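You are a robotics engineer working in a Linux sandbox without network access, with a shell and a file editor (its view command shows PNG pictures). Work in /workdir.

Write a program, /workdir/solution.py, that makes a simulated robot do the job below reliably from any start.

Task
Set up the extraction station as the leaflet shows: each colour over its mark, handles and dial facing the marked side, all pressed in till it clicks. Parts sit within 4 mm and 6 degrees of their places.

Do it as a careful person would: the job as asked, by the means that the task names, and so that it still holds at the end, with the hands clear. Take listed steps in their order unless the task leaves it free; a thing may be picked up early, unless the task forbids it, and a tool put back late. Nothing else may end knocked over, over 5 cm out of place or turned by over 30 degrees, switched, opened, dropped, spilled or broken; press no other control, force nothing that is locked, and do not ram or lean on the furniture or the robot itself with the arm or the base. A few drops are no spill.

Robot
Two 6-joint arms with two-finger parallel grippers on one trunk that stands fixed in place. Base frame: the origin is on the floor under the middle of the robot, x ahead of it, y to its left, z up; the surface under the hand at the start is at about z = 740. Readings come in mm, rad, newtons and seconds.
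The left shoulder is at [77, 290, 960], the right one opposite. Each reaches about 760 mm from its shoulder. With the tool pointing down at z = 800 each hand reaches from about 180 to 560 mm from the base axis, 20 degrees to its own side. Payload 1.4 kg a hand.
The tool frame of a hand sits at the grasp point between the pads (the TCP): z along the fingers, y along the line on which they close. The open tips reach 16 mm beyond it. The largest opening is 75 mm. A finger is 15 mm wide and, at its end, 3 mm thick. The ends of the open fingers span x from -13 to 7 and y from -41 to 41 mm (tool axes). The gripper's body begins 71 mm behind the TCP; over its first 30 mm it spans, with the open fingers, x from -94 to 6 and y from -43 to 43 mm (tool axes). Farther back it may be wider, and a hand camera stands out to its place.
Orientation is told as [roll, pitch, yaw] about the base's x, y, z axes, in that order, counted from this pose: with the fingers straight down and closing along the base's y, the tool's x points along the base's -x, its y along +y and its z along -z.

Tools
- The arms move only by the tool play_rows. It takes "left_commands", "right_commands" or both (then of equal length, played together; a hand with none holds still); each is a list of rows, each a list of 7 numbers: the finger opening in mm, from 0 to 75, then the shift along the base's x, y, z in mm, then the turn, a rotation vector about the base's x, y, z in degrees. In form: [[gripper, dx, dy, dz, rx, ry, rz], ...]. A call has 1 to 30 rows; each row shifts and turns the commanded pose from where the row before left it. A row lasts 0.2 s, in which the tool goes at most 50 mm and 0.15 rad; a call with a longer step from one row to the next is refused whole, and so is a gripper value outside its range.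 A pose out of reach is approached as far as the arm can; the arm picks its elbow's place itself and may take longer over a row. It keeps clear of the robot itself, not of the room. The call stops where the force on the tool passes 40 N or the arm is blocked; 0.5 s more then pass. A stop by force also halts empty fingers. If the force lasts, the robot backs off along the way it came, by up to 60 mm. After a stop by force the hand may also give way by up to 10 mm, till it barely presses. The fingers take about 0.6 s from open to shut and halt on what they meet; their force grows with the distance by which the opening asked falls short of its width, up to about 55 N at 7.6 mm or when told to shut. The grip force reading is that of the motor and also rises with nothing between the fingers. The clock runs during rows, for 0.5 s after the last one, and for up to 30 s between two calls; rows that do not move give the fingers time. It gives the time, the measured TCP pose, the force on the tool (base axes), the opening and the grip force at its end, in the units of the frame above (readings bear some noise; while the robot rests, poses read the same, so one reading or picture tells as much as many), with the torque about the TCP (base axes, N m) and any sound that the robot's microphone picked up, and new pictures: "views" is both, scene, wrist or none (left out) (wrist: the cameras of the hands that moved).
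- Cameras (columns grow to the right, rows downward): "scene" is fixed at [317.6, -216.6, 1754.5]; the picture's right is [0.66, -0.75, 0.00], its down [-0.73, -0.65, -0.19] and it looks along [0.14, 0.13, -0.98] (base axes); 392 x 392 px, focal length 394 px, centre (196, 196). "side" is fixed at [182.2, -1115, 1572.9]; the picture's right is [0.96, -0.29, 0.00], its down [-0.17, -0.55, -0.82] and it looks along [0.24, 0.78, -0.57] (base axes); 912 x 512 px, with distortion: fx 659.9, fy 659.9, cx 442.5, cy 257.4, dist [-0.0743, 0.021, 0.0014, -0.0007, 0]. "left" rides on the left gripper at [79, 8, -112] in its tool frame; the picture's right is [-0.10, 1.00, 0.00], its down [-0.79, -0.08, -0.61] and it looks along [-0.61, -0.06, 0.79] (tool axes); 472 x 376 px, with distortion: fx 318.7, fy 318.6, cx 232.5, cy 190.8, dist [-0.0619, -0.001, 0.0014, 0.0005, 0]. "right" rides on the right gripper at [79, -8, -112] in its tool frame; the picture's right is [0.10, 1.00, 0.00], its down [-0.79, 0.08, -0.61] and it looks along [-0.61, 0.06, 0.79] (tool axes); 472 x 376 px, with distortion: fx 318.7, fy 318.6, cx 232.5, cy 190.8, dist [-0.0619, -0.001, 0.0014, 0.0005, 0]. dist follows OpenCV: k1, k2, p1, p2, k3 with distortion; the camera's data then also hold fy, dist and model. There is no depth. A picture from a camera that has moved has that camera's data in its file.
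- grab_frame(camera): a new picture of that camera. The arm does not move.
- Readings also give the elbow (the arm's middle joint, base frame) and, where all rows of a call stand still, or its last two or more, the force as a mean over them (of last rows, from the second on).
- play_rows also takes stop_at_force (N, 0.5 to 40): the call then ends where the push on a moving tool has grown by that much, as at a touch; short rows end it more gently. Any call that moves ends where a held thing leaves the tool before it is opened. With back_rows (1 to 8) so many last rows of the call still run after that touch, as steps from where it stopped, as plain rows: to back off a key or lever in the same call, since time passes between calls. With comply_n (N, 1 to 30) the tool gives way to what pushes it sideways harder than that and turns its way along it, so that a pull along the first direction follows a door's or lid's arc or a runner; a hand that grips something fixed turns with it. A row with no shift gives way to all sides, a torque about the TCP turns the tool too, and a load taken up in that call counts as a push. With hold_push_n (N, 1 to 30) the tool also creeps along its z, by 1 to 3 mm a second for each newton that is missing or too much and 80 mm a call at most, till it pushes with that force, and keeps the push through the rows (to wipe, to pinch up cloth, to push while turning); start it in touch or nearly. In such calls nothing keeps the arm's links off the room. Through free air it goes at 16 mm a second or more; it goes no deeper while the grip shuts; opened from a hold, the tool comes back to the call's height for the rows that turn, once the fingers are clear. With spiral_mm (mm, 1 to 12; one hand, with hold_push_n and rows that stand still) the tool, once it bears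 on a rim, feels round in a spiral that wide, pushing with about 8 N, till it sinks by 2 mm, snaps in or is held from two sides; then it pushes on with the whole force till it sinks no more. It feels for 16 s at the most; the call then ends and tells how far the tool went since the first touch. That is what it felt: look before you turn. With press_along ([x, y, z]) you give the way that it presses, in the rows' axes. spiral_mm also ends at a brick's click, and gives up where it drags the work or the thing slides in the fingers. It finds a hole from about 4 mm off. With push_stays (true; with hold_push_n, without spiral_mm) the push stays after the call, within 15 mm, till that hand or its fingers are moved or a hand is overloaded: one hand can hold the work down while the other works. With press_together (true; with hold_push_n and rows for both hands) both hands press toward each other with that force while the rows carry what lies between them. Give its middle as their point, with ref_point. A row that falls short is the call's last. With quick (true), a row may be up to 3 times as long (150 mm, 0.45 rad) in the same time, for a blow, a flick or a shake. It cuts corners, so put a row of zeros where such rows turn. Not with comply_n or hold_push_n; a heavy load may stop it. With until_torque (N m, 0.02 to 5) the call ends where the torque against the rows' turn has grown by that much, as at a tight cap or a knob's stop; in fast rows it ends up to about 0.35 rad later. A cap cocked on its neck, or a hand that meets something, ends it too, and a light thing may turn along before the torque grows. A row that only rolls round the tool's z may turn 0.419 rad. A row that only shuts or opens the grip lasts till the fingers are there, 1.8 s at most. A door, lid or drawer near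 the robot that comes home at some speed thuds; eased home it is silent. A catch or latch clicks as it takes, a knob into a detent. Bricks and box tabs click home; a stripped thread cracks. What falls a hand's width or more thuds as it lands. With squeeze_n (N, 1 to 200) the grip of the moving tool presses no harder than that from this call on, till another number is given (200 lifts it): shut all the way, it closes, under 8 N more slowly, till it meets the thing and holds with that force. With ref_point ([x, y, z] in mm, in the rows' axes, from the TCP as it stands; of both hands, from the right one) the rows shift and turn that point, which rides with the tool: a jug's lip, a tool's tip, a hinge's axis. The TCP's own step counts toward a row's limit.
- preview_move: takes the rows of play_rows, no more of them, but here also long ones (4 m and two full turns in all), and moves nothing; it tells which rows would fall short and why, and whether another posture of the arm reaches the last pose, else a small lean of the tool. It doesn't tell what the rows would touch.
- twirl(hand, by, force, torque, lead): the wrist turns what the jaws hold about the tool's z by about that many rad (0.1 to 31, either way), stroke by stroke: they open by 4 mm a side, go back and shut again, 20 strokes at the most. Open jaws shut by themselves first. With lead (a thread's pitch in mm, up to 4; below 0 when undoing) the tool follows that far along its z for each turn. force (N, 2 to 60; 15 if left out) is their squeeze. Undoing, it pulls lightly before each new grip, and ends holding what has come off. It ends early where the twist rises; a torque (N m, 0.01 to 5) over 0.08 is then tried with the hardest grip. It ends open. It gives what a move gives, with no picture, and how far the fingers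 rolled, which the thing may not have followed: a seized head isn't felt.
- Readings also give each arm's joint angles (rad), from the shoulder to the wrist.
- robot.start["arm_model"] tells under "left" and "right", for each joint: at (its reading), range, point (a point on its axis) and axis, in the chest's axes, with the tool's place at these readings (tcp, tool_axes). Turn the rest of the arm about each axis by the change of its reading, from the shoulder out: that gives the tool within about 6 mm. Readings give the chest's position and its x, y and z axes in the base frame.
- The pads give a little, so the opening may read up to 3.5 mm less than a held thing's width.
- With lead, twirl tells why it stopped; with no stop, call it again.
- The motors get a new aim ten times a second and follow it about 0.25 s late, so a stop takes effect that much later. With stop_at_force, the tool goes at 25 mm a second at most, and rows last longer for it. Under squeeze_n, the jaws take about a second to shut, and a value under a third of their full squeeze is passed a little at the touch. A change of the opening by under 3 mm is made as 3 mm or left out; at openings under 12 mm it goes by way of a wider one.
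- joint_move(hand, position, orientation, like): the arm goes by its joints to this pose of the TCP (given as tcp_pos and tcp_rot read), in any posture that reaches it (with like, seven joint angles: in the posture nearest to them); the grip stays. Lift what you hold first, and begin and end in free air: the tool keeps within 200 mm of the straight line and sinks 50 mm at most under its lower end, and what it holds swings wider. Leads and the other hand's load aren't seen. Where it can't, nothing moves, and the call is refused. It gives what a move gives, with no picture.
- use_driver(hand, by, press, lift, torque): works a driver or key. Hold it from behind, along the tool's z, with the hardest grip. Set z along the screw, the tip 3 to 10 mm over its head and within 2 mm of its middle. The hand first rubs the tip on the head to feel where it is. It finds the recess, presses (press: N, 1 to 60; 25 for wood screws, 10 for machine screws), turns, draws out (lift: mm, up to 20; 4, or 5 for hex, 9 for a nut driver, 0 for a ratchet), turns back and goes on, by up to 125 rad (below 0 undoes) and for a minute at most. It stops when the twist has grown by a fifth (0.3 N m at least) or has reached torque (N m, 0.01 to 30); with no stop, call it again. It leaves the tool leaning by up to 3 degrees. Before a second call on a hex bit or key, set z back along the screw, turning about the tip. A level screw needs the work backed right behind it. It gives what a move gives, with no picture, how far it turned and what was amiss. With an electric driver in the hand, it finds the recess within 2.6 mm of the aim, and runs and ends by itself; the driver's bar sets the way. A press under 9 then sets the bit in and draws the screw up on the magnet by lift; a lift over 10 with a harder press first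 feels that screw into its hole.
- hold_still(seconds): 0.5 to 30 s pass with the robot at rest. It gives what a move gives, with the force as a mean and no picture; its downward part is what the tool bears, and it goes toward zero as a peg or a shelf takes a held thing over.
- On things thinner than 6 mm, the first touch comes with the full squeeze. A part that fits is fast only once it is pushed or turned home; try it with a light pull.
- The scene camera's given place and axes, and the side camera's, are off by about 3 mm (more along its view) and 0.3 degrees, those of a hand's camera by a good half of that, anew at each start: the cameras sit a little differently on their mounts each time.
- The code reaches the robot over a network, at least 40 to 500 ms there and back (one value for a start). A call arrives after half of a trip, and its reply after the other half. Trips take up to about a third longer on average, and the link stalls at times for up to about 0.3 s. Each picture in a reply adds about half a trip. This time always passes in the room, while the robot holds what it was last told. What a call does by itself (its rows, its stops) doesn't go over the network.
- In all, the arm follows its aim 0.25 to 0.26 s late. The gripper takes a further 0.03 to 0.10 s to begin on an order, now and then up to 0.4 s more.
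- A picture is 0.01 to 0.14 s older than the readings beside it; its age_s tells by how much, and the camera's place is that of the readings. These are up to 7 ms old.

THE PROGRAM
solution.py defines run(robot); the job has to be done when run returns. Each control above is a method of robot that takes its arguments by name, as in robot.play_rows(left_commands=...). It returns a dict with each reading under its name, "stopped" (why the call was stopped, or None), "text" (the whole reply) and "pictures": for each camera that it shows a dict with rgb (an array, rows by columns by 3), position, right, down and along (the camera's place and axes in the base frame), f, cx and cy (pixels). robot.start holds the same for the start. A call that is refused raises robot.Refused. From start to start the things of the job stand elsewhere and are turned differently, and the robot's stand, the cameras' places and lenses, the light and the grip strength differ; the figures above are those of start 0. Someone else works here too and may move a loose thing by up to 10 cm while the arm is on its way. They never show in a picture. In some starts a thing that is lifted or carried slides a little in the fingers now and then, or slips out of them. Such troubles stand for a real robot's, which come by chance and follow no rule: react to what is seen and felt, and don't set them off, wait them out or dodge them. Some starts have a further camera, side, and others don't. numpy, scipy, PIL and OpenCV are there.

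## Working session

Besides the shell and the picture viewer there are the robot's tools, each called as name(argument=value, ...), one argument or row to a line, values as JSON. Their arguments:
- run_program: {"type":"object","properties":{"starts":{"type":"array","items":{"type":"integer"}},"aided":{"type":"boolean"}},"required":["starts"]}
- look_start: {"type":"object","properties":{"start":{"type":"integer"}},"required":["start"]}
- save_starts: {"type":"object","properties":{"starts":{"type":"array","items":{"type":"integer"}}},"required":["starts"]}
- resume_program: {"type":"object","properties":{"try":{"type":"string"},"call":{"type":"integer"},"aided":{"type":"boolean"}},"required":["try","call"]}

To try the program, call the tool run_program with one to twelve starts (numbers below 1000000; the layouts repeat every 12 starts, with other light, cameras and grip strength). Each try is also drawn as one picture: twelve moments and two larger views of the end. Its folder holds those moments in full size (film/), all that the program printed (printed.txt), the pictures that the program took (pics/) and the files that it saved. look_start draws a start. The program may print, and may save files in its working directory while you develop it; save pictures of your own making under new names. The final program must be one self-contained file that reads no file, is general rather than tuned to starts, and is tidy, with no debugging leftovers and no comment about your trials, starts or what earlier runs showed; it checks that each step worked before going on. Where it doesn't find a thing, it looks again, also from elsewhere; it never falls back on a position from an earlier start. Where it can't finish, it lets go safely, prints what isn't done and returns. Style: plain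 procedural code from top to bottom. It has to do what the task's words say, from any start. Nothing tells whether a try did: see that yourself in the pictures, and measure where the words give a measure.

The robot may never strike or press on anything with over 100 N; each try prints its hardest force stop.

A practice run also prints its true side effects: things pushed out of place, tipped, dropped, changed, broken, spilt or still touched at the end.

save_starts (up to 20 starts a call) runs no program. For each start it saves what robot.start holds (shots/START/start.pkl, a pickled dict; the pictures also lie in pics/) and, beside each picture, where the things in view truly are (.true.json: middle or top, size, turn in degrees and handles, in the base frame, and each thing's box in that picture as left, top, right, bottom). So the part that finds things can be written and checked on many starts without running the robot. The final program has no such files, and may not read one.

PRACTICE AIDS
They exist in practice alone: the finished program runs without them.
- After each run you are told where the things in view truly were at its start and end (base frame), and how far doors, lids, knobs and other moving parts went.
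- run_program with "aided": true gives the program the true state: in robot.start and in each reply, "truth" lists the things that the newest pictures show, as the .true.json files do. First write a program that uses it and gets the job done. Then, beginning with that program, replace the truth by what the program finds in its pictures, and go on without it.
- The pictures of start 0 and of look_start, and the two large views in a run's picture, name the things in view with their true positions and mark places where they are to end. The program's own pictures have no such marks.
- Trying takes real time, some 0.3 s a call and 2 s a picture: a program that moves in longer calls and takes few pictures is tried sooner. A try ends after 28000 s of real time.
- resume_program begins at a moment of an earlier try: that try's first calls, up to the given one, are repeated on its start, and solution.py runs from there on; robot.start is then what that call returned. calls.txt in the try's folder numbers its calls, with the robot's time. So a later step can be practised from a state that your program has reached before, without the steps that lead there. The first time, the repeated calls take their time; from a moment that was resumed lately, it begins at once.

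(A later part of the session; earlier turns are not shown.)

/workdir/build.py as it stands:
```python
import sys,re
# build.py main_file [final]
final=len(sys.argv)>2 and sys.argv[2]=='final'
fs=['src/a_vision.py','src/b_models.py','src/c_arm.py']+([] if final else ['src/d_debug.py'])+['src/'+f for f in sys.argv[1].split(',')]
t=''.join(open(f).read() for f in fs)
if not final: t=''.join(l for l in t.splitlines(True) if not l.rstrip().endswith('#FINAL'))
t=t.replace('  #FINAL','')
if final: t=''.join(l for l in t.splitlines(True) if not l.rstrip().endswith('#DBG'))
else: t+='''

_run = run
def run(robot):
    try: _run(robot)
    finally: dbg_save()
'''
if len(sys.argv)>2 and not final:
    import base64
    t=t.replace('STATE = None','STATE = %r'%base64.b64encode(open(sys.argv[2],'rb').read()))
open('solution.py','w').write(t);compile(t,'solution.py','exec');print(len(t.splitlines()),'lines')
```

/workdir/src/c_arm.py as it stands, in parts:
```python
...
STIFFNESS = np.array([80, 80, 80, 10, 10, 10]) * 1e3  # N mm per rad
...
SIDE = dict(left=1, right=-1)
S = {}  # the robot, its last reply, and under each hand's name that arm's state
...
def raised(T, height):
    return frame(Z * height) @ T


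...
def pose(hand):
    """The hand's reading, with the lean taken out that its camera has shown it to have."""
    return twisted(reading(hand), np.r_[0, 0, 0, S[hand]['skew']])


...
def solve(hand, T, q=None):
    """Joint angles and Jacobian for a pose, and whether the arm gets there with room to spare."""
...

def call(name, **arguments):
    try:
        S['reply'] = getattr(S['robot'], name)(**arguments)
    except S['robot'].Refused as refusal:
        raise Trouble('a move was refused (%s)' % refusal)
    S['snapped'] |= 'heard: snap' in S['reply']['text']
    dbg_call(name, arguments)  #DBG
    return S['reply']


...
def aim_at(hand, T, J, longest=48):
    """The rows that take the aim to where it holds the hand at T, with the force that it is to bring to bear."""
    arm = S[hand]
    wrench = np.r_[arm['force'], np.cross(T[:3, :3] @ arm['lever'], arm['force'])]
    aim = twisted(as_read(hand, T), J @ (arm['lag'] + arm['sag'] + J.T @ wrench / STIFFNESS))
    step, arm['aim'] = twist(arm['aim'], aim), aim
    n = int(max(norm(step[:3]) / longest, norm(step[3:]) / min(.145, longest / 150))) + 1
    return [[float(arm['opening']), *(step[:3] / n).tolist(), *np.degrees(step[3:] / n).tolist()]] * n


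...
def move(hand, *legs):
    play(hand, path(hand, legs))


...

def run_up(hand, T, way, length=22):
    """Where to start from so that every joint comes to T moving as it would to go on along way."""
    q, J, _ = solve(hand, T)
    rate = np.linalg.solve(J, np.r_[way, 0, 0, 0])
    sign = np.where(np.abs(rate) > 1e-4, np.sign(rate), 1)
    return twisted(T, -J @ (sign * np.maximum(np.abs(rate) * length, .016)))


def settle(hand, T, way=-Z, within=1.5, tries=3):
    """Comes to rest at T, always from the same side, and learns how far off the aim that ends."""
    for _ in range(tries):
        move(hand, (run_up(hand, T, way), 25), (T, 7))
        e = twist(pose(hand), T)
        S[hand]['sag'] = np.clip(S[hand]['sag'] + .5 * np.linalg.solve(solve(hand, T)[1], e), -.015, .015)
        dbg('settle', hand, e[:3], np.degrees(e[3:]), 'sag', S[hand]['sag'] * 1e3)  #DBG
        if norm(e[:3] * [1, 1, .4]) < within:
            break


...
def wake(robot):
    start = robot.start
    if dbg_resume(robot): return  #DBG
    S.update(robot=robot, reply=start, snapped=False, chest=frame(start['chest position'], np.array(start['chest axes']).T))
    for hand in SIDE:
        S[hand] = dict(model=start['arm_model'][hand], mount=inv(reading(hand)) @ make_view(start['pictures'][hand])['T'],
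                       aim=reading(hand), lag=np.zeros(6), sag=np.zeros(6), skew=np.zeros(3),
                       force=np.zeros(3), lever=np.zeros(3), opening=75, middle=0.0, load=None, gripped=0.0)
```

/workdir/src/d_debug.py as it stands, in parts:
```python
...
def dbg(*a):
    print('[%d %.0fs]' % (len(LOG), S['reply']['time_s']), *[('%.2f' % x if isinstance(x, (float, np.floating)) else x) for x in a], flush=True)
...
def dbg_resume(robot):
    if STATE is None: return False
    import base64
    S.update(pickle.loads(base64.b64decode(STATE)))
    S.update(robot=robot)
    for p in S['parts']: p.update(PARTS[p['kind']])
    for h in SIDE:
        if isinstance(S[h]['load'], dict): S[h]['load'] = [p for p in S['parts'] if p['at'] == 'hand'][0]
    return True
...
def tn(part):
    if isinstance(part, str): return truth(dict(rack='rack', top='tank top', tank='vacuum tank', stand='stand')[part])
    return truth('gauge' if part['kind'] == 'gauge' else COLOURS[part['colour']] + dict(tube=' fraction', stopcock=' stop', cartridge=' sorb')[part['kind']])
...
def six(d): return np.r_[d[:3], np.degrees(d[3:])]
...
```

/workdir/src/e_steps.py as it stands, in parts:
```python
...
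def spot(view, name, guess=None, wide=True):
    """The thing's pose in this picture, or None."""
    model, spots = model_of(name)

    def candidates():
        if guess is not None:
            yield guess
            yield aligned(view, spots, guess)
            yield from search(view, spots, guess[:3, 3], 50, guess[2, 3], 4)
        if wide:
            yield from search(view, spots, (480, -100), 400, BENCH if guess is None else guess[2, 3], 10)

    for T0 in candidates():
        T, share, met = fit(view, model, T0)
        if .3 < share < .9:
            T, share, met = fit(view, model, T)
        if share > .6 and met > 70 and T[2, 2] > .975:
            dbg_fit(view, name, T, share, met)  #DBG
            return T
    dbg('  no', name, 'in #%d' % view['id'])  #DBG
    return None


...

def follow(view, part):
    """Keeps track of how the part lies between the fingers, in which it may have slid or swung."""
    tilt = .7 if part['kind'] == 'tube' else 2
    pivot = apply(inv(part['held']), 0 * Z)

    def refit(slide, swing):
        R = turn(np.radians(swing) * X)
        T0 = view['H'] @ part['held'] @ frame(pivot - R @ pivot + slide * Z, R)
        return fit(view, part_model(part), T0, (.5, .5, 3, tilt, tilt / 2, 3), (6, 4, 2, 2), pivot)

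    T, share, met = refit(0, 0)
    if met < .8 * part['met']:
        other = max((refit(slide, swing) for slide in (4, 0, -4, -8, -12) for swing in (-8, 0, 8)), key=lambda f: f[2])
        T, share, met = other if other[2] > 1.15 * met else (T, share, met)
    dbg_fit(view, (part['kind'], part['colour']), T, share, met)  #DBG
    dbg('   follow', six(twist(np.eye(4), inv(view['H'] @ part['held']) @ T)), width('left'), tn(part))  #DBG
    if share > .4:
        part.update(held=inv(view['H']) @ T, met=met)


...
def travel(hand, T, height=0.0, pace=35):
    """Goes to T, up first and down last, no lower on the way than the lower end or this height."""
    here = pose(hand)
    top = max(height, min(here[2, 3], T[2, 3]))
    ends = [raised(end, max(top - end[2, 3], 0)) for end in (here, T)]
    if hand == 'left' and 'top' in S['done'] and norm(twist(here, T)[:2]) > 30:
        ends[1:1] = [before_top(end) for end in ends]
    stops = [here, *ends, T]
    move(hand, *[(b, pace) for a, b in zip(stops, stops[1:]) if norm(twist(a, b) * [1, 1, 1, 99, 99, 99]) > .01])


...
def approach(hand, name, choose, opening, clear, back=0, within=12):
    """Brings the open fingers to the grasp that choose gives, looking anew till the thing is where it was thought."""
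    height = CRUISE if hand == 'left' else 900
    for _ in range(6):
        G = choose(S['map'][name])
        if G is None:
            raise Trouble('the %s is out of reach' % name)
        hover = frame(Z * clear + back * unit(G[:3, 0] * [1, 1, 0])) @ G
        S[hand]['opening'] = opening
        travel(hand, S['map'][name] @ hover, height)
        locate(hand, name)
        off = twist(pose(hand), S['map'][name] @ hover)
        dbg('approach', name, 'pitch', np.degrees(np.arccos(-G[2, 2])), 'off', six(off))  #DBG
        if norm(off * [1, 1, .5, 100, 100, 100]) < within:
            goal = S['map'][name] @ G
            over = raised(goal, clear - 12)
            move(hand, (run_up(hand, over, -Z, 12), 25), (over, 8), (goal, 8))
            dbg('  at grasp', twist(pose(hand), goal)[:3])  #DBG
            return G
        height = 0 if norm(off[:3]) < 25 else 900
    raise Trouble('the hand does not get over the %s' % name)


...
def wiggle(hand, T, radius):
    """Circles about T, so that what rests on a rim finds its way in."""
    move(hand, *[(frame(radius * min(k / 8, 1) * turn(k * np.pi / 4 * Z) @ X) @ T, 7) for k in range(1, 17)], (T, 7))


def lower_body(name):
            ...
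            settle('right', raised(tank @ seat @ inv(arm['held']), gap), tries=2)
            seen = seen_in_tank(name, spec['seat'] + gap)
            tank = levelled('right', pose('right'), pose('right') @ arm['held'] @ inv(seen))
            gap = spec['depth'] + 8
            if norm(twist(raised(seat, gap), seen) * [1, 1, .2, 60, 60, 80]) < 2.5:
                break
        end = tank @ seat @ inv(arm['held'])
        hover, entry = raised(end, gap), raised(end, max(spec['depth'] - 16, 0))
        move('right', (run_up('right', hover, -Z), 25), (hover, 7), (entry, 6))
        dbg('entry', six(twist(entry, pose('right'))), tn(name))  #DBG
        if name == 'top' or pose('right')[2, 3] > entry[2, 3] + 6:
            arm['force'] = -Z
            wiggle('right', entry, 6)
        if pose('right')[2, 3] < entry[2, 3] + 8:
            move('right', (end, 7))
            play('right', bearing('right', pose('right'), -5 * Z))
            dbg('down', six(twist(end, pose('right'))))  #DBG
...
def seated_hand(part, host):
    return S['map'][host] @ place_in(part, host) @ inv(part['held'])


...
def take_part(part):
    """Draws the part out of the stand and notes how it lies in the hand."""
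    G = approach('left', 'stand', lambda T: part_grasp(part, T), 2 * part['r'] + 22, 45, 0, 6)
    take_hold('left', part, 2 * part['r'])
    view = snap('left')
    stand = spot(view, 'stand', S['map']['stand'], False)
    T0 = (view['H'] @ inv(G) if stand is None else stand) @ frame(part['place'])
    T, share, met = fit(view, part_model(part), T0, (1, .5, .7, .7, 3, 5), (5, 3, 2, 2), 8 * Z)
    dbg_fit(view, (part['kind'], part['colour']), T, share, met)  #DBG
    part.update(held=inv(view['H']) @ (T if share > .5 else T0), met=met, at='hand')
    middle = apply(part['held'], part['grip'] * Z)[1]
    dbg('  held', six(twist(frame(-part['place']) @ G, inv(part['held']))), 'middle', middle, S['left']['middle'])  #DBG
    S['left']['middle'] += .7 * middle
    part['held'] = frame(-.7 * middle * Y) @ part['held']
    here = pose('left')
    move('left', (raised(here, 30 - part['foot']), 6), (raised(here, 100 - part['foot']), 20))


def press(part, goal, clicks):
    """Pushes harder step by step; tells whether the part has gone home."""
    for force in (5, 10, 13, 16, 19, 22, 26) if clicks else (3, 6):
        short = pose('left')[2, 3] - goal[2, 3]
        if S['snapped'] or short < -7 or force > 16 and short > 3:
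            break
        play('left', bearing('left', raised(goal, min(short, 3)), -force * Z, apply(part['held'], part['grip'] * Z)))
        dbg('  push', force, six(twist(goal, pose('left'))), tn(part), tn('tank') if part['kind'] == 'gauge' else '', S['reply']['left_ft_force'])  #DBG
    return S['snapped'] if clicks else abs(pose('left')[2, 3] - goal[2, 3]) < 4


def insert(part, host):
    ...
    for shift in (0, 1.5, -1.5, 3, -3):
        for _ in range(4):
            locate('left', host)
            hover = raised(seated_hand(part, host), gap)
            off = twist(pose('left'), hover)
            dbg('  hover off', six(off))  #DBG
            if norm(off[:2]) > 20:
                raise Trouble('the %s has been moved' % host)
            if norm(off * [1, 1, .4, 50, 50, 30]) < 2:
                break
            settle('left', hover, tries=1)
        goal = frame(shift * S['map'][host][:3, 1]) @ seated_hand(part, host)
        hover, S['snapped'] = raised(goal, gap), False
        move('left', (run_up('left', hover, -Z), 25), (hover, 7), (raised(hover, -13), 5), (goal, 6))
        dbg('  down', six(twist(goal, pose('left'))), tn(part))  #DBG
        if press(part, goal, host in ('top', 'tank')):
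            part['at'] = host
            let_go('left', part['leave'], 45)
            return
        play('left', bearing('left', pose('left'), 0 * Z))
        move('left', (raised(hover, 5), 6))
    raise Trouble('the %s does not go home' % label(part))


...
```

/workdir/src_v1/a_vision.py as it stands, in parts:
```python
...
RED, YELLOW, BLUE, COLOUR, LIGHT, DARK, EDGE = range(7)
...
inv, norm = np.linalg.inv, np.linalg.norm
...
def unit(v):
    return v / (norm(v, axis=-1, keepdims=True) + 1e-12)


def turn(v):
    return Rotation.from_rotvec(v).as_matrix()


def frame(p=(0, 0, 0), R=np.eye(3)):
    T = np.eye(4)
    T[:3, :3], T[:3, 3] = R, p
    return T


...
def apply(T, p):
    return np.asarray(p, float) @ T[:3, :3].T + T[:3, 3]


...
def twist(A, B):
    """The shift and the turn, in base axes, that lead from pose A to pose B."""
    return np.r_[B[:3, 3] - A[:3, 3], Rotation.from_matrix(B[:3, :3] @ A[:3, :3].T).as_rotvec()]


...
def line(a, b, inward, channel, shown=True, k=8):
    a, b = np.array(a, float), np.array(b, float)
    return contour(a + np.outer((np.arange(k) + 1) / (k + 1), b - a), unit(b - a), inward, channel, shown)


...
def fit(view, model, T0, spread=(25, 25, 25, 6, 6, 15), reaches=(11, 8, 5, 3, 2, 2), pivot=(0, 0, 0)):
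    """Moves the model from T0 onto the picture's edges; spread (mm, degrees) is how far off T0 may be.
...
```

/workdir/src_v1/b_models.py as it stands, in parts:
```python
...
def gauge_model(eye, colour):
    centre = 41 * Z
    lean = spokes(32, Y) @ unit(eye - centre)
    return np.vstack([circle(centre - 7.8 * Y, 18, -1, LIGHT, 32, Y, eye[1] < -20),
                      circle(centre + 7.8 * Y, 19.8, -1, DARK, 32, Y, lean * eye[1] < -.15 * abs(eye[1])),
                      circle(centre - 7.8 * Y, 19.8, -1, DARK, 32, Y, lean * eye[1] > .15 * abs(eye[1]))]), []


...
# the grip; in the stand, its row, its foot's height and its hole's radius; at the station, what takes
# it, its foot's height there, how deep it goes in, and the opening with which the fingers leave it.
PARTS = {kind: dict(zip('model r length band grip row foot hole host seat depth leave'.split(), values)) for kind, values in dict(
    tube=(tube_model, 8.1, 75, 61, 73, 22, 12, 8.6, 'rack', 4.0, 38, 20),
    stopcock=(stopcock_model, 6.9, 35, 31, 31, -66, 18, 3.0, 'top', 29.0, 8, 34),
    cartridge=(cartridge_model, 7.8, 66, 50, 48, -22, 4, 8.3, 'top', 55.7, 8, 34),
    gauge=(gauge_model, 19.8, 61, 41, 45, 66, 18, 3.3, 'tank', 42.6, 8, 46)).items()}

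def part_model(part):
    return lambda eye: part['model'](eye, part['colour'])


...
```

View /workdir/v/a.png

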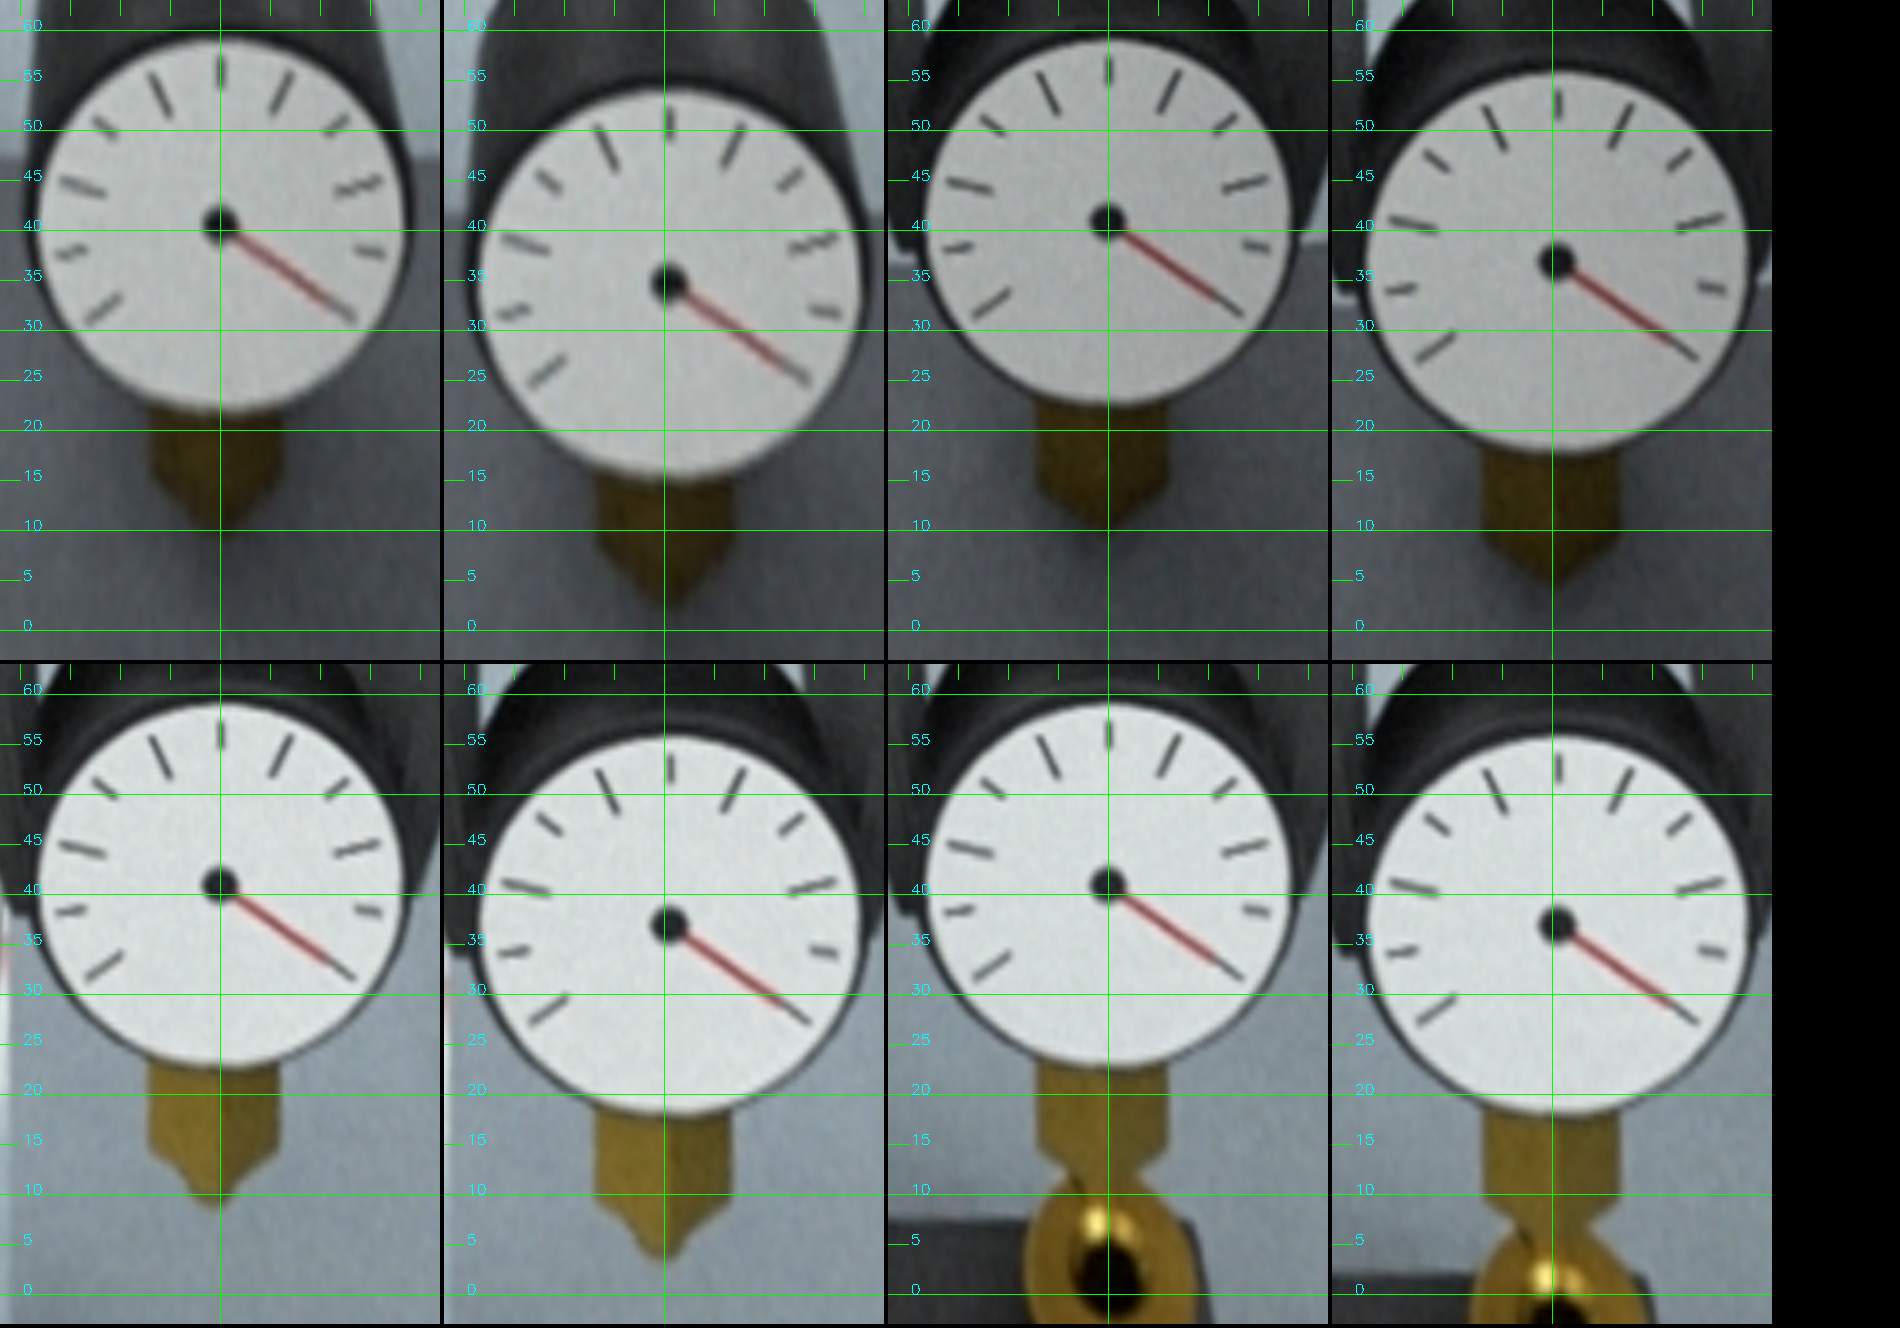

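```bash
cd /workdir && mkdir -p src_v2 && cp src/*.py src_v2/ && python3 - <<'E'
import re
def sub(f,a,b,n=1):
    t=open(f).read(); assert t.count(a)>=1,(f,a); 
    if n==1: assert t.count(a)==1,(f,a,t.count(a))
    open(f,'w').write(t.replace(a,b))
m='src/b_models.py'
sub(m,"""lean * eye[1] > .15 * abs(eye[1]))]), []""","""lean * eye[1] > .15 * abs(eye[1])),
                      *[line((7 * side, -4, 9.5), (7 * side, -4, 18), -side * X, YELLOW, k=6) for side in (-1, 1)]
                      ]), [((-16, -7, 30), (16, 7, 52))]""")
c='src/c_arm.py'
sub(c,"J @ (arm['lag'] + arm['sag'] + J.T @ wrench / STIFFNESS))","arm['bias'] + J @ (arm['lag'] + J.T @ wrench / STIFFNESS))")
sub(c,"""        S[hand]['sag'] = np.clip(S[hand]['sag'] + .5 * np.linalg.solve(solve(hand, T)[1], e), -.015, .015)
        dbg('settle', hand, e[:3], np.degrees(e[3:]), 'sag', S[hand]['sag'] * 1e3)  #DBG
        if norm(e[:3] * [1, 1, .4]) < within:""","""        S[hand]['bias'] = np.clip(S[hand]['bias'] + .8 * e, -most, most)
        dbg('settle', hand, six(e), 'bias', six(S[hand]['bias']))  #DBG
        if norm(e * [1, 1, .4, 40, 40, 20]) < within:""")
sub(c,"""    for _ in range(tries):
        move(hand, (run_up(hand, T, way), 25), (T, 7))""","""    most = np.array([7, 7, 9, .03, .03, .03])
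    for _ in range(tries):
        move(hand, (run_up(hand, T), 25), (T, 7))""")
sub(c,"def settle(hand, T, way=-Z, within=1.5, tries=3):","def settle(hand, T, within=1.5, tries=3):")
sub(c,'''def run_up(hand, T, way, length=22):
    """Where to start from so that every joint comes to T moving as it would to go on along way."""
    q, J, _ = solve(hand, T)
    rate = np.linalg.solve(J, np.r_[way, 0, 0, 0])''','''def run_up(hand, T, length=20):
    """Where to start from so that every joint comes to T moving as it would to go on downward."""
    J = solve(hand, T)[1]
    rate = np.linalg.solve(J, [0, 0, -1, 0, 0, 0])''')
sub(c,"sag=np.zeros(6)","bias=np.zeros(6)")
sub(c,'''def call(name, **arguments):''','''def within_reach(hand, T):
    """T, drawn toward the shoulder as far as it takes for the arm to get there."""
    inward = unit((apply(S['chest'], S[hand]['model']['point'][0]) - T[:3, 3]) * [1, 1, 0])
    return next((near for near in (frame(k * inward) @ T for k in range(0, 120, 10)) if solve(hand, near)[2]), T)


def call(name, **arguments):''')
d='src/d_debug.py'
sub(d,"'sag'","'bias'")
sub(d,"    for p in S['parts']: p.update(PARTS[p['kind']])","    for p in S['parts']: p.update(PARTS[p['kind']])\n    for h in SIDE: S[h].setdefault('bias', np.zeros(6))")
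e='src/e_steps.py'
sub(e,"if share > .6 and met > 70 and T[2, 2] > .975:","expected = guess is not None and norm(twist(guess, T) * [1, 1, 1, 150, 150, 150]) < 20\n        if share > .6 and met > (35 if expected else 70) and T[2, 2] > .975:")
sub(e,'''def follow(view, part):
    """Keeps track of how the part lies between the fingers, in which it may have slid or swung."""
    tilt = .7 if part['kind'] == 'tube' else 2
    pivot = apply(inv(part['held']), 0 * Z)

    def refit(slide, swing):
        R = turn(np.radians(swing) * X)
        T0 = view['H'] @ part['held'] @ frame(pivot - R @ pivot + slide * Z, R)
        return fit(view, part_model(part), T0, (.5, .5, 3, tilt, tilt / 2, 3), (6, 4, 2, 2), pivot)
''','''def centred(part, held):
    """The part's pose in the hand, with its gripped place midway between the fingers."""
    return frame(-apply(held, part['grip'] * Z)[1] * Y) @ held


def follow(view, part):
    """Keeps track of how the part lies between the fingers, in which it may have slid or swung."""
    tilt = .7 if part['kind'] == 'tube' else 2
    pivot = apply(inv(part['held']), 0 * Z)

    def refit(slide, swing):
        R = turn(np.radians(swing) * X)
        T0 = view['H'] @ centred(part, part['held']) @ frame(pivot - R @ pivot + slide * Z, R)
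        return fit(view, part_model(part), T0, (.15, .5, 3, tilt, tilt / 2, 3), (6, 4, 2, 2), pivot)
''')
sub(e,"ends = [raised(end, max(top - end[2, 3], 0)) for end in (here, T)]","ends = [within_reach(hand, raised(end, top - end[2, 3])) if end[2, 3] < top else end for end in (here, T)]")
sub(e,"""            move(hand, (run_up(hand, over, -Z, 12), 25), (over, 8), (goal, 8))
""","""            settle(hand, raised(goal, clear - 18), 3, 2)
            move(hand, (goal, 8))
""")
sub(e,"            over = raised(goal, clear - 12)\n","")
sub(e,"run_up('right', hover, -Z)","run_up('right', hover)")
sub(e,"""    T, share, met = fit(view, part_model(part), T0, (1, .5, .7, .7, 3, 5), (5, 3, 2, 2), 8 * Z)
""","""    T0 = view['H'] @ centred(part, inv(view['H']) @ T0)
    spread = (1.5 if part['kind'] == 'tube' else .15, .6, .7, .7, 3, 5)
    T, share, met = fit(view, part_model(part), T0, spread, (6, 4, 2, 2), part['grip'] * Z)
""")
sub(e,"""        if S['snapped'] or short < -7 or force > 16 and short > 3:""","""        if S['snapped'] or short < -7 or force > 16 and short > 3 or force > 5 and short > part['proud']:""")
sub(e,"""            if norm(off * [1, 1, .4, 50, 50, 30]) < 2:
                break
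            settle('left', hover, tries=1)
        goal = frame(shift * S['map'][host][:3, 1]) @ seated_hand(part, host)
        hover, S['snapped'] = raised(goal, gap), False
        move('left', (run_up('left', hover, -Z), 25), (hover, 7), (raised(hover, -13), 5), (goal, 6))
        dbg('  down', six(twist(goal, pose('left'))), tn(part))  #DBG
        if press(part, goal, host in ('top', 'tank')):
""","""            if norm(off * [1, 1, .4, 50, 50, 30]) < 4:
                break
            settle('left', hover, tries=1)
        goal = frame(shift * S['map'][host][:3, 1]) @ seated_hand(part, host)
        entry, S['snapped'] = raised(goal, gap - 15), False
        settle('left', raised(goal, gap - 4), 1)
        move('left', (entry, 5))
        dbg('  entry', six(twist(entry, pose('left'))), tn(part))  #DBG
        if pose('left')[2, 3] > entry[2, 3] + part['proud']:
            wiggle('left', entry, 3.5)
            dbg('  wiggled', six(twist(entry, pose('left'))), tn(part))  #DBG
        if gap > 15 and pose('left')[2, 3] < entry[2, 3] + part['proud']:
            move('left', (goal, 6))
        dbg('  down', six(twist(goal, pose('left'))), tn(part))  #DBG
        if press(part, goal, host in ('top', 'tank')):
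""")
sub(m,"host seat depth leave'","host seat depth proud leave'")
sub(m,"4.0, 38, 20)","4.0, 38, 5, 20)")
sub(m,"29.0, 8, 34)","29.0, 8, 5, 34)")
sub(m,"55.7, 8, 34)","55.7, 8, 10, 34)")
sub(m,"42.6, 8, 46)","42.6, 8, 5, 46)")
sub(m,"how deep it goes in, and the opening with which the fingers leave it.","how deep it goes in, how far it may stand proud before it is pressed, and\n# the opening with which the fingers leave it.")
E
grep -n "down \[\|push" runs/019_start5/printed.txt | head -50
```

```text
35:[27 66s] down [-1.  -0.1 -2.1 -0.5  0.2  0.2]
67:[40 98s]   down [-1.  -0.9  0.7  0.1 -0.3  0.2] [([351.0, -114.0, 788.0], -161.0, 0)]
68:[41 99s]   push 3 [-1.4  0.3 -0.5  0.2 -0.1  0.1] [([351.0, -114.0, 787.0], -161.0, 0)]  [2.1, -3.0, 4.9]
69:[42 101s]   push 6 [-2.1 -0.  -1.3  0.4 -0.   0.2] [([351.0, -114.0, 787.0], -161.0, 0)]  [1.8, -3.1, 9.3]
95:[54 130s]   down [-0.8 -0.4  1.3  0.1 -0.2 -0.1] [([396.0, -98.0, 788.0], -161.0, 0)]
96:[55 131s]   push 3 [-1.1 -0.1 -0.3  0.1 -0.1  0.1] [([396.0, -98.0, 787.0], -161.0, 0)]  [2.2, -1.4, 6.2]
97:[56 132s]   push 6 [-1.4 -0.3 -1.3  0.2 -0.1  0.1] [([396.0, -98.0, 787.0], -161.0, 0)]  [2.5, -2.7, 8.8]
121:[67 160s]   down [-0.7 -0.6  1.4 -0.1 -0.2  0.1] [([441.0, -83.0, 789.0], -161.0, 0)]
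122:[68 161s]   push 3 [-1.6 -0.3 -1.   0.2 -0.2  0.3] [([441.0, -83.0, 787.0], -161.0, 1)]  [-1.4, 3.4, 4.2]
123:[69 162s]   push 6 [-1.7 -0.3 -1.8  0.4 -0.   0.4] [([441.0, -83.0, 787.0], -160.0, 1)]  [-1.0, 3.1, 7.4]
157:[95 218s] down [ 0.6  1.  -0.5  0.1 -0.2  0.5]
184:[107 247s]   down [ 0.1 -0.8  2.2 -0.4 -0.2  0.2] [([350.0, -110.0, 870.0], -158.0, 0)]
185:[108 249s]   push 5 [-1.1  0.1 -0.5 -0.   0.1  0.2] [([349.0, -109.0, 868.0], -158.0, 0)]  [2.5, -4.0, 3.3]
186:[109 250s]   push 10 [-0.7  0.5 -2.3  0.2  0.3  0.3] [([349.0, -109.0, 868.0], -158.0, 1)]  [-1.5, 0.8, 6.6]
187:[110 251s]   push 13 [-2.   0.2 -3.2  0.4  0.2  0.2] [([349.0, -109.0, 868.0], -158.0, 1)]  [1.0, -1.0, 13.0]
189:[111 252s]   push 16 [-1.9 -0.2 -5.   0.6  0.4  0.1] [([349.0, -109.0, 867.0], -158.0, 1)]  [-1.4, 1.6, 13.5]
213:[122 280s]   down [-0.  -1.2  0.6 -0.1 -0.   0. ] [([395.0, -93.0, 869.0], -162.0, 0)]
214:[123 281s]   push 5 [-0.9 -0.5 -1.6 -0.1 -0.   0.1] [([394.0, -93.0, 868.0], -161.0, 1)]  [-0.8, 2.4, 2.7]
215:[124 283s]   push 10 [-1.4 -0.2 -3.1  0.1  0.2  0.1] [([394.0, -93.0, 868.0], -161.0, 0)]  [-3.2, 2.9, 7.3]
216:[125 284s]   push 13 [-1.5 -0.7 -4.   0.2  0.1  0.2] [([394.0, -93.0, 867.0], -161.0, 0)]  [2.7, -3.0, 13.8]
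218:[126 285s]   push 16 [-1.7 -1.  -6.   0.6  0.4  0.1] [([395.0, -93.0, 867.0], -161.0, 0)]  [-2.7, 2.6, 14.0]
244:[138 315s]   down [-0.2 -1.4  0.3  0.2  0.   0.1] [([440.0, -78.0, 868.0], -159.0, 1)]
245:[139 316s]   push 5 [-1.  -1.3 -1.2  0.2  0.   0.2] [([440.0, -78.0, 868.0], -159.0, 1)]  [6.0, -6.2, 5.0]
246:[140 318s]   push 10 [-1.6 -1.1 -3.1  0.4  0.1  0.3] [([440.0, -78.0, 868.0], -159.0, 1)]  [1.5, -0.6, 9.4]
247:[141 319s]   push 13 [-1.7 -0.6 -4.7  0.5  0.3  0.3] [([440.0, -78.0, 867.0], -159.0, 1)]  [-2.2, 2.1, 12.0]
249:[142 320s]   push 16 [-2.  -0.9 -6.8  1.1  0.6  0.3] [([440.0, -78.0, 867.0], -159.0, 0)]  [-2.2, 2.9, 15.5]
275:[154 350s]   down [-0.3 -0.2  7.  -0.2 -0.3  0.1] [([351.0, -114.0, 916.0], -161.0, 1)]
276:[155 351s]   push 5 [-1.2  0.2  5.6 -0.2 -0.1  0.1] [([350.0, -114.0, 916.0], -161.0, 1)]  [1.6, -1.6, 4.9]
277:[156 353s]   push 10 [-1.6  0.2  3.4  0.1 -0.   0.2] [([350.0, -114.0, 915.0], -161.0, 1)]  [-1.1, 0.4, 9.2]
278:[157 354s]   push 13 [-2.1  0.4  0.4  0.7  0.3  0.3] [([351.0, -114.0, 913.0], -160.0, 0)]  [-2.7, 4.3, 9.1]
280:[158 355s]   push 16 [-2.1  0.3 -4.9  1.1  0.5  0.3] [([351.0, -114.0, 909.0], -160.0, 0)]  [-2.4, 4.3, 13.8]
304:[169 383s]   down [ 0.5 -0.3  6.9 -0.2  0.   0.2] [([397.0, -99.0, 916.0], -160.0, 0)]
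305:[170 385s]   push 5 [-0.1  0.1  4.8 -0.   0.   0.3] [([397.0, -99.0, 915.0], -160.0, 0)]  [-0.1, 1.5, 3.3]
306:[171 386s]   push 10 [-0.6  0.1  2.9  0.2  0.1  0.4] [([397.0, -99.0, 915.0], -160.0, 0)]  [-0.9, 1.8, 7.5]
307:[172 388s]   push 13 [-0.8  0.2 -0.1  0.6  0.4  0.4] [([397.0, -99.0, 913.0], -160.0, 0)]  [-3.0, 2.7, 10.8]
309:[173 389s]   push 16 [-0.8  0.2 -5.1  0.9  0.6  0.5] [([397.0, -99.0, 909.0], -160.0, 0)]  [-1.5, 1.3, 15.2]
333:[184 417s]   down [ 0.1 -1.1  6.5 -0.3 -0.6 -0. ] [([442.0, -84.0, 916.0], -163.0, 0)]
334:[185 419s]   push 5 [-0.5 -0.7  4.2 -0.1 -0.4  0.2] [([442.0, -84.0, 915.0], -163.0, 0)]  [5.6, -5.6, 6.2]
335:[186 421s]   push 10 [-0.5 -0.3  1.6  0.2 -0.   0.1] [([442.0, -84.0, 915.0], -163.0, 0)]  [0.1, -0.1, 7.9]
336:[187 422s]   push 13 [-0.7 -0.4 -1.4  0.6  0.3  0.2] [([442.0, -84.0, 913.0], -163.0, 0)]  [-2.8, 2.7, 11.0]
338:[188 423s]   push 16 [-0.4 -0.4 -6.4  1.   0.7  0.4] [([442.0, -84.0, 909.0], -163.0, 1)]  [1.5, -0.5, 16.7]
367:[200 454s]   down [ 0.7 -1.7  7.6 -0.5  0.  -0.2] [([291.0, -138.0, 821.0], -161.0, 1)]
368:[201 455s]   push 5 [-0.1 -1.3  6.9 -0.4  0.1 -0.1] [([291.0, -138.0, 821.0], -161.0, 1)] [([389.0, -101.0, 786.0], -161.0, 0)] [3.3, -2.7, 8.4]
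369:[202 456s]   push 10 [-0.5 -1.   5.3  0.   0.2 -0.1] [([291.0, -138.0, 821.0], -161.0, 0)] [([389.0, -101.0, 786.0], -161.0, 0)] [-2.0, 6.0, 12.7]
370:[203 457s]   push 13 [-0.9 -1.2  4.8  0.2  0.2 -0.1] [([291.0, -138.0, 821.0], -161.0, 0)] [([389.0, -101.0, 786.0], -161.0, 0)] [1.5, -1.8, 17.4]
371:[204 458s]   push 16 [-0.7 -1.1  3.7  0.6  0.3 -0.1] [([291.0, -138.0, 821.0], -161.0, 0)] [([389.0, -101.0, 786.0], -161.0, 0)] [-3.1, 6.1, 18.5]
377:[207 465s]   down [ 1.3 -1.9  7.3 -0.4 -0.  -0.1] [([292.0, -139.0, 822.0], -161.0, 1)]
378:[208 467s]   push 5 [ 0.6 -1.9  6.3 -0.3 -0.  -0.2] [([292.0, -139.0, 821.0], -161.0, 1)] [([389.0, -101.0, 786.0], -161.0, 0)] [2.2, -2.8, 10.2]
379:[209 468s]   push 10 [ 0.2 -1.8  5.2 -0.1 -0.  -0.2] [([292.0, -139.0, 821.0], -161.0, 1)] [([389.0, -101.0, 786.0], -161.0, 0)] [0.4, 0.8, 12.8]
380:[210 469s]   push 13 [ 0.2 -1.7  4.2  0.3  0.3 -0.1] [([292.0, -139.0, 821.0], -161.0, 0)] [([389.0, -101.0, 786.0], -161.0, 0)] [-2.2, 6.4, 15.4]
```

```bash
cd /workdir && python3 build.py e_steps.py runs/019_start5/state_red_cartridge.pkl
```

```text
1289 lines
```

resume_program(
  try="019_start5",
  call=275,
  aided=true,
)

```text
start 5: the program ran to its end; ended at 470 s after 26 calls; force stops 0; side effects: none; picture: runs/020_start5/film.png
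truly, at the start (base frame, mm): vacuum tank middle [571.0, -95.0, 786.0], turned -110.0 degrees; collecting rack middle [385.0, -264.0, 780.0], turned -64.0 degrees; tank top middle [606.0, -342.0, 758.0], turned -86.0 degrees; red fraction tube middle [478.0, 137.0, 789.0], turned -88.0 degrees; yellow fraction tube middle [480.0, 93.0, 789.0], turned -88.0 degrees; blue fraction tube middle [477.0, 181.0, 789.0], turned -88.0 degrees; vacuum gauge middle [522.0, 138.0, 788.0], turned -88.0 degrees; red stopcock middle [387.0, 91.0, 775.0], turned -88.0 degrees; red sorbent cartridge middle [436.0, 92.0, 777.0], turned -88.0 degrees; yellow stopcock middle [385.0, 179.0, 775.0], turned -88.0 degrees; yellow sorbent cartridge middle [434.0, 136.0, 777.0], turned -88.0 degrees; blue stopcock middle [386.0, 135.0, 775.0], turned -88.0 degrees; blue sorbent cartridge middle [433.0, 180.0, 777.0], turned -88.0 degrees; stator middle [430.0, 347.0, 751.0], turned -90.0 degrees; cartridge stand middle [456.0, 137.0, 753.0], turned -88.0 degrees; knurled ring nut middle [440.0, 269.0, 765.0], turned -90.0 degrees
truly, at the end (base frame, mm): vacuum tank middle [389.0, -101.0, 786.0], turned -161.0 degrees; collecting rack middle [395.0, -99.0, 786.0], turned -161.0 degrees; tank top middle [398.0, -99.0, 838.0], turned -161.0 degrees; red fraction tube middle [441.0, -83.0, 787.0], turned -161.0 degrees; yellow fraction tube middle [395.0, -99.0, 787.0], turned -161.0 degrees; blue fraction tube middle [350.0, -114.0, 787.0], turned -160.0 degrees; vacuum gauge middle [290.0, -135.0, 814.0], turned -161.0 degrees; red stopcock middle [442.0, -79.0, 867.0], turned -159.0 degrees; red sorbent cartridge middle [443.0, -83.0, 909.0], turned -163.0 degrees; yellow stopcock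 middle [396.0, -94.0, 867.0], turned -162.0 degrees; yellow sorbent cartridge middle [398.0, -99.0, 909.0], turned -160.0 degrees; blue stopcock middle [351.0, -110.0, 867.0], turned -158.0 degrees; blue sorbent cartridge middle [352.0, -114.0, 909.0], turned -161.0 degrees; cartridge stand middle [455.0, 139.0, 753.0], turned -89.0 degrees; knurled ring nut middle [440.0, 269.0, 765.0], turned -90.0 degrees; stator middle [430.0, 347.0, 751.0], turned -90.0 degrees
e calls so far 24
left to do []
[19 469s]   see #6 tank [406.1 -94.  739.7] rpy [  -1.5    0.9 -159.9] 0.84 633
[19 469s]   see #6 port [406.6 -95.  739.7] rpy [  -1.6    0.9 -159.8] 0.68 33
[19 469s]   see #6 ('tube', 2) [ 360.4 -111.9  748.9] rpy [  -1.4    1.5 -159.9] 0.18 7
[19 469s]   sits blue tube [-1.1 -0.1 -0.1  0.1 -0.7 -0. ] 0.18 [([350.0, -114.0, 787.0], -160.0, 0)] [([395.0, -99.0, 786.0], -161.0, 0)]
[19 469s]   see #6 ('tube', 0) [450.5 -79.2 749.9] rpy [  -1.6    1.8 -159.9] 0.25 9
[19 469s]   sits red tube [-1.2 -0.5 -0.6  0.3 -0.9 -0. ] 0.25 [([441.0, -83.0, 787.0], -161.0, 0)] [([395.0, -99.0, 786.0], -161.0, 0)]
[19 469s]   see #6 ('tube', 1) [405.5 -95.6 749.3] rpy [  -1.4    1.8 -159.9] 0.27 10
[19 469s]   sits yellow tube [-1.1 -0.3 -0.4  0.2 -0.9 -0. ] 0.27 [([395.0, -99.0, 787.0], -161.0, 0)] [([395.0, -99.0, 786.0], -161.0, 0)]
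[19 469s]   see #6 ('stopcock', 1) [406.1 -98.3 848.8] rpy [  -1.5    0.9 -159.7] 0.76 34
[19 469s]   sits yellow stopcock [-0.   0.1  0.1 -0.1 -0.   0.2] 0.76 [([396.0, -94.0, 867.0], -162.0, 0)] [([398.0, -99.0, 838.0], -161.0, 0)]
[19 469s]   see #6 ('stopcock', 2) [ 360.8 -114.8  847.9] rpy [  -1.4    0.7 -159. ] 0.71 32
[19 469s]   sits blue stopcock [-0.2  0.  -0.  -0.2  0.1  0.9] 0.71 [([351.0, -110.0, 867.0], -158.0, 0)] [([398.0, -99.0, 838.0], -161.0, 0)]
[19 469s]   see #6 ('stopcock', 0) [450.9 -81.8 849.4] rpy [  -1.4    0.9 -157.8] 0.76 25
[19 469s]   sits red stopcock [-0.2 -0.   0.  -0.1 -0.1  2. ] 0.76 [([442.0, -79.0, 867.0], -159.0, 0)] [([398.0, -99.0, 838.0], -161.0, 0)]
[19 469s]   see #6 ('cartridge', 2) [ 360.8 -115.1  874.3] rpy [  -1.6    1.2 -159.9] 0.87 69
[19 469s]   sits blue cartridge [-0.1  0.6 -0.4  0.2 -0.3 -0. ] 0.87 [([352.0, -114.0, 909.0], -161.0, 0)] [([398.0, -99.0, 838.0], -161.0, 0)]
[19 469s]   see #6 ('cartridge', 1) [405.9 -98.9 875.3] rpy [  -1.3    1.2 -159.8] 0.88 70
[19 469s]   sits yellow cartridge [-0.1  0.3 -0.  -0.1 -0.4  0. ] 0.88 [([398.0, -99.0, 909.0], -160.0, 0)] [([398.0, -99.0, 838.0], -161.0, 0)]
[19 469s]   see #6 ('cartridge', 0) [450.3 -82.8 876.1] rpy [  -1.6    0.4 -159.8] 0.95 43
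[19 469s]   sits red cartridge [-0.7 -0.2 -0.  -0.1  0.5  0. ] 0.95 [([443.0, -83.0, 909.0], -163.0, 0)] [([398.0, -99.0, 838.0], -161.0, 0)]
[19 469s]   see #6 ('gauge', 3) [ 299.6 -135.4  779.2] rpy [  -1.8    1.1 -158.9] 0.76 52
[19 469s]   sits gauge [-0.7 -0.2 -1.4  0.3 -0.2  1. ] 0.76 [([290.0, -135.0, 814.0], -161.0, 0)] [([389.0, -101.0, 786.0], -161.0, 0)]
```

```bash
cd /workdir; grep -v "see #" runs/020_start5/printed.txt | head -40
```

```text
[0 430s] ===== rack calls so far 0
[0 430s] ===== blue_tube calls so far 0
[0 430s] ===== yellow_tube calls so far 0
[0 430s] ===== red_tube calls so far 0
[0 430s] ===== top calls so far 0
[0 430s] ===== blue_stopcock calls so far 0
[0 430s] ===== yellow_stopcock calls so far 0
[0 430s] ===== red_stopcock calls so far 0
[0 430s] ===== blue_cartridge calls so far 0
[0 430s] ===== yellow_cartridge calls so far 0
[0 430s] ===== red_cartridge calls so far 0
[1 434s] approach stand pitch 15.00 off [-0.1  0.9 -4.9  1.8 -1.6 -0.7]
[2 436s] settle left [-0.5  3.7 -0.5  0.2 -0.2 -0.2] bias [-0.4  2.9 -0.4  0.2 -0.1 -0.2]
[3 438s] settle left [ 0.6 -0.6  1.5  0.1 -0.   0. ] bias [ 0.1  2.5  0.8  0.2 -0.1 -0.2]
[4 439s]   at grasp [ 0.6  0.7 -0.9]
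[5 440s] grip gauge 38.60 [([521.0, 141.0, 789.0], -89.0, 2)]
[5 440s]   held [ 0.1 -0.1  0.3  0.6  1.2  0.7] middle 0.13 -1.74
[7 447s]    follow [-0.1 -0.1  0.2  0.1 -0.   0.1] 38.60 [([269.0, -72.0, 911.0], -162.0, 3)]
[8 450s]    follow [-0.   0.1  0.1  0.2  0.   0. ] 38.60 [([293.0, -135.0, 851.0], -161.0, 1)]
[8 450s]   hover off [ -3.   -0.5 -22.2  -0.3  -0.1  -0.4]
[9 452s] settle left [ 0.5 -1.2  1.6 -0.4 -0.5 -0. ] bias [ 0.5  1.5  2.1 -0.1 -0.5 -0.2]
[9 452s]    follow [-0.  -0.1  0.1 -0.   0.  -0. ] 38.60 [([290.0, -133.0, 827.0], -161.0, 1)]
[9 452s]   hover off [ 0.  -1.7  1.8 -0.4 -0.5  0.3]
[10 454s] settle left [ 0.3  0.7  0.2 -0.3  0.1 -0. ] bias [ 0.8  2.1  2.2 -0.3 -0.4 -0.2]
[11 455s]   entry [-0.9  0.2  0.9  0.2 -0.1 -0. ] [([289.0, -135.0, 815.0], -161.0, 0)]
[11 455s]   down [-0.9  0.2  0.9  0.2 -0.1 -0. ] [([289.0, -135.0, 815.0], -161.0, 0)]
[12 457s]   push 5 [-0.7  1.  -0.1  0.3 -0.1 -0. ] [([289.0, -135.0, 815.0], -161.0, 0)] [([389.0, -101.0, 786.0], -161.0, 0)] [-2.8, 6.4, 5.9]
[13 458s]   push 10 [-1.8  0.8 -1.4  0.4  0.1 -0.1] [([289.0, -135.0, 815.0], -161.0, 0)] [([389.0, -101.0, 786.0], -161.0, 0)] [-1.9, 2.6, 12.5]
[14 459s]   push 13 [-2.3  0.6 -2.3  0.7  0.3 -0.1] [([289.0, -135.0, 815.0], -161.0, 0)] [([389.0, -101.0, 786.0], -161.0, 0)] [-1.1, 2.0, 15.1]
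[15 460s]    ! None ['heard: snap']
[15 460s]   push 16 [-2.   1.  -4.1  1.3  0.5 -0.1] [([290.0, -135.0, 814.0], -161.0, 0)] [([389.0, -101.0, 786.0], -161.0, 0)] [-3.0, 5.0, 18.9]
[18 466s]   sits gauge [-0.5  0.9 -0.1  0.3  0.   1.4] 0.70 [([290.0, -135.0, 814.0], -161.0, 0)] [([389.0, -101.0, 786.0], -161.0, 0)]
[18 466s] ===== gauge calls so far 24
left to do []
[19 469s]   sits blue tube [-1.1 -0.1 -0.1  0.1 -0.7 -0. ] 0.18 [([350.0, -114.0, 787.0], -160.0, 0)] [([395.0, -99.0, 786.0], -161.0, 0)]
[19 469s]   sits red tube [-1.2 -0.5 -0.6  0.3 -0.9 -0. ] 0.25 [([441.0, -83.0, 787.0], -161.0, 0)] [([395.0, -99.0, 786.0], -161.0, 0)]
[19 469s]   sits yellow tube [-1.1 -0.3 -0.4  0.2 -0.9 -0. ] 0.27 [([395.0, -99.0, 787.0], -161.0, 0)] [([395.0, -99.0, 786.0], -161.0, 0)]
[19 469s]   sits yellow stopcock [-0.   0.1  0.1 -0.1 -0.   0.2] 0.76 [([396.0, -94.0, 867.0], -162.0, 0)] [([398.0, -99.0, 838.0], -161.0, 0)]
[19 469s]   sits blue stopcock [-0.2  0.  -0.  -0.2  0.1  0.9] 0.71 [([351.0, -110.0, 867.0], -158.0, 0)] [([398.0, -99.0, 838.0], -161.0, 0)]
[19 469s]   sits red stopcock [-0.2 -0.   0.  -0.1 -0.1  2. ] 0.76 [([442.0, -79.0, 867.0], -159.0, 0)] [([398.0, -99.0, 838.0], -161.0, 0)]
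```

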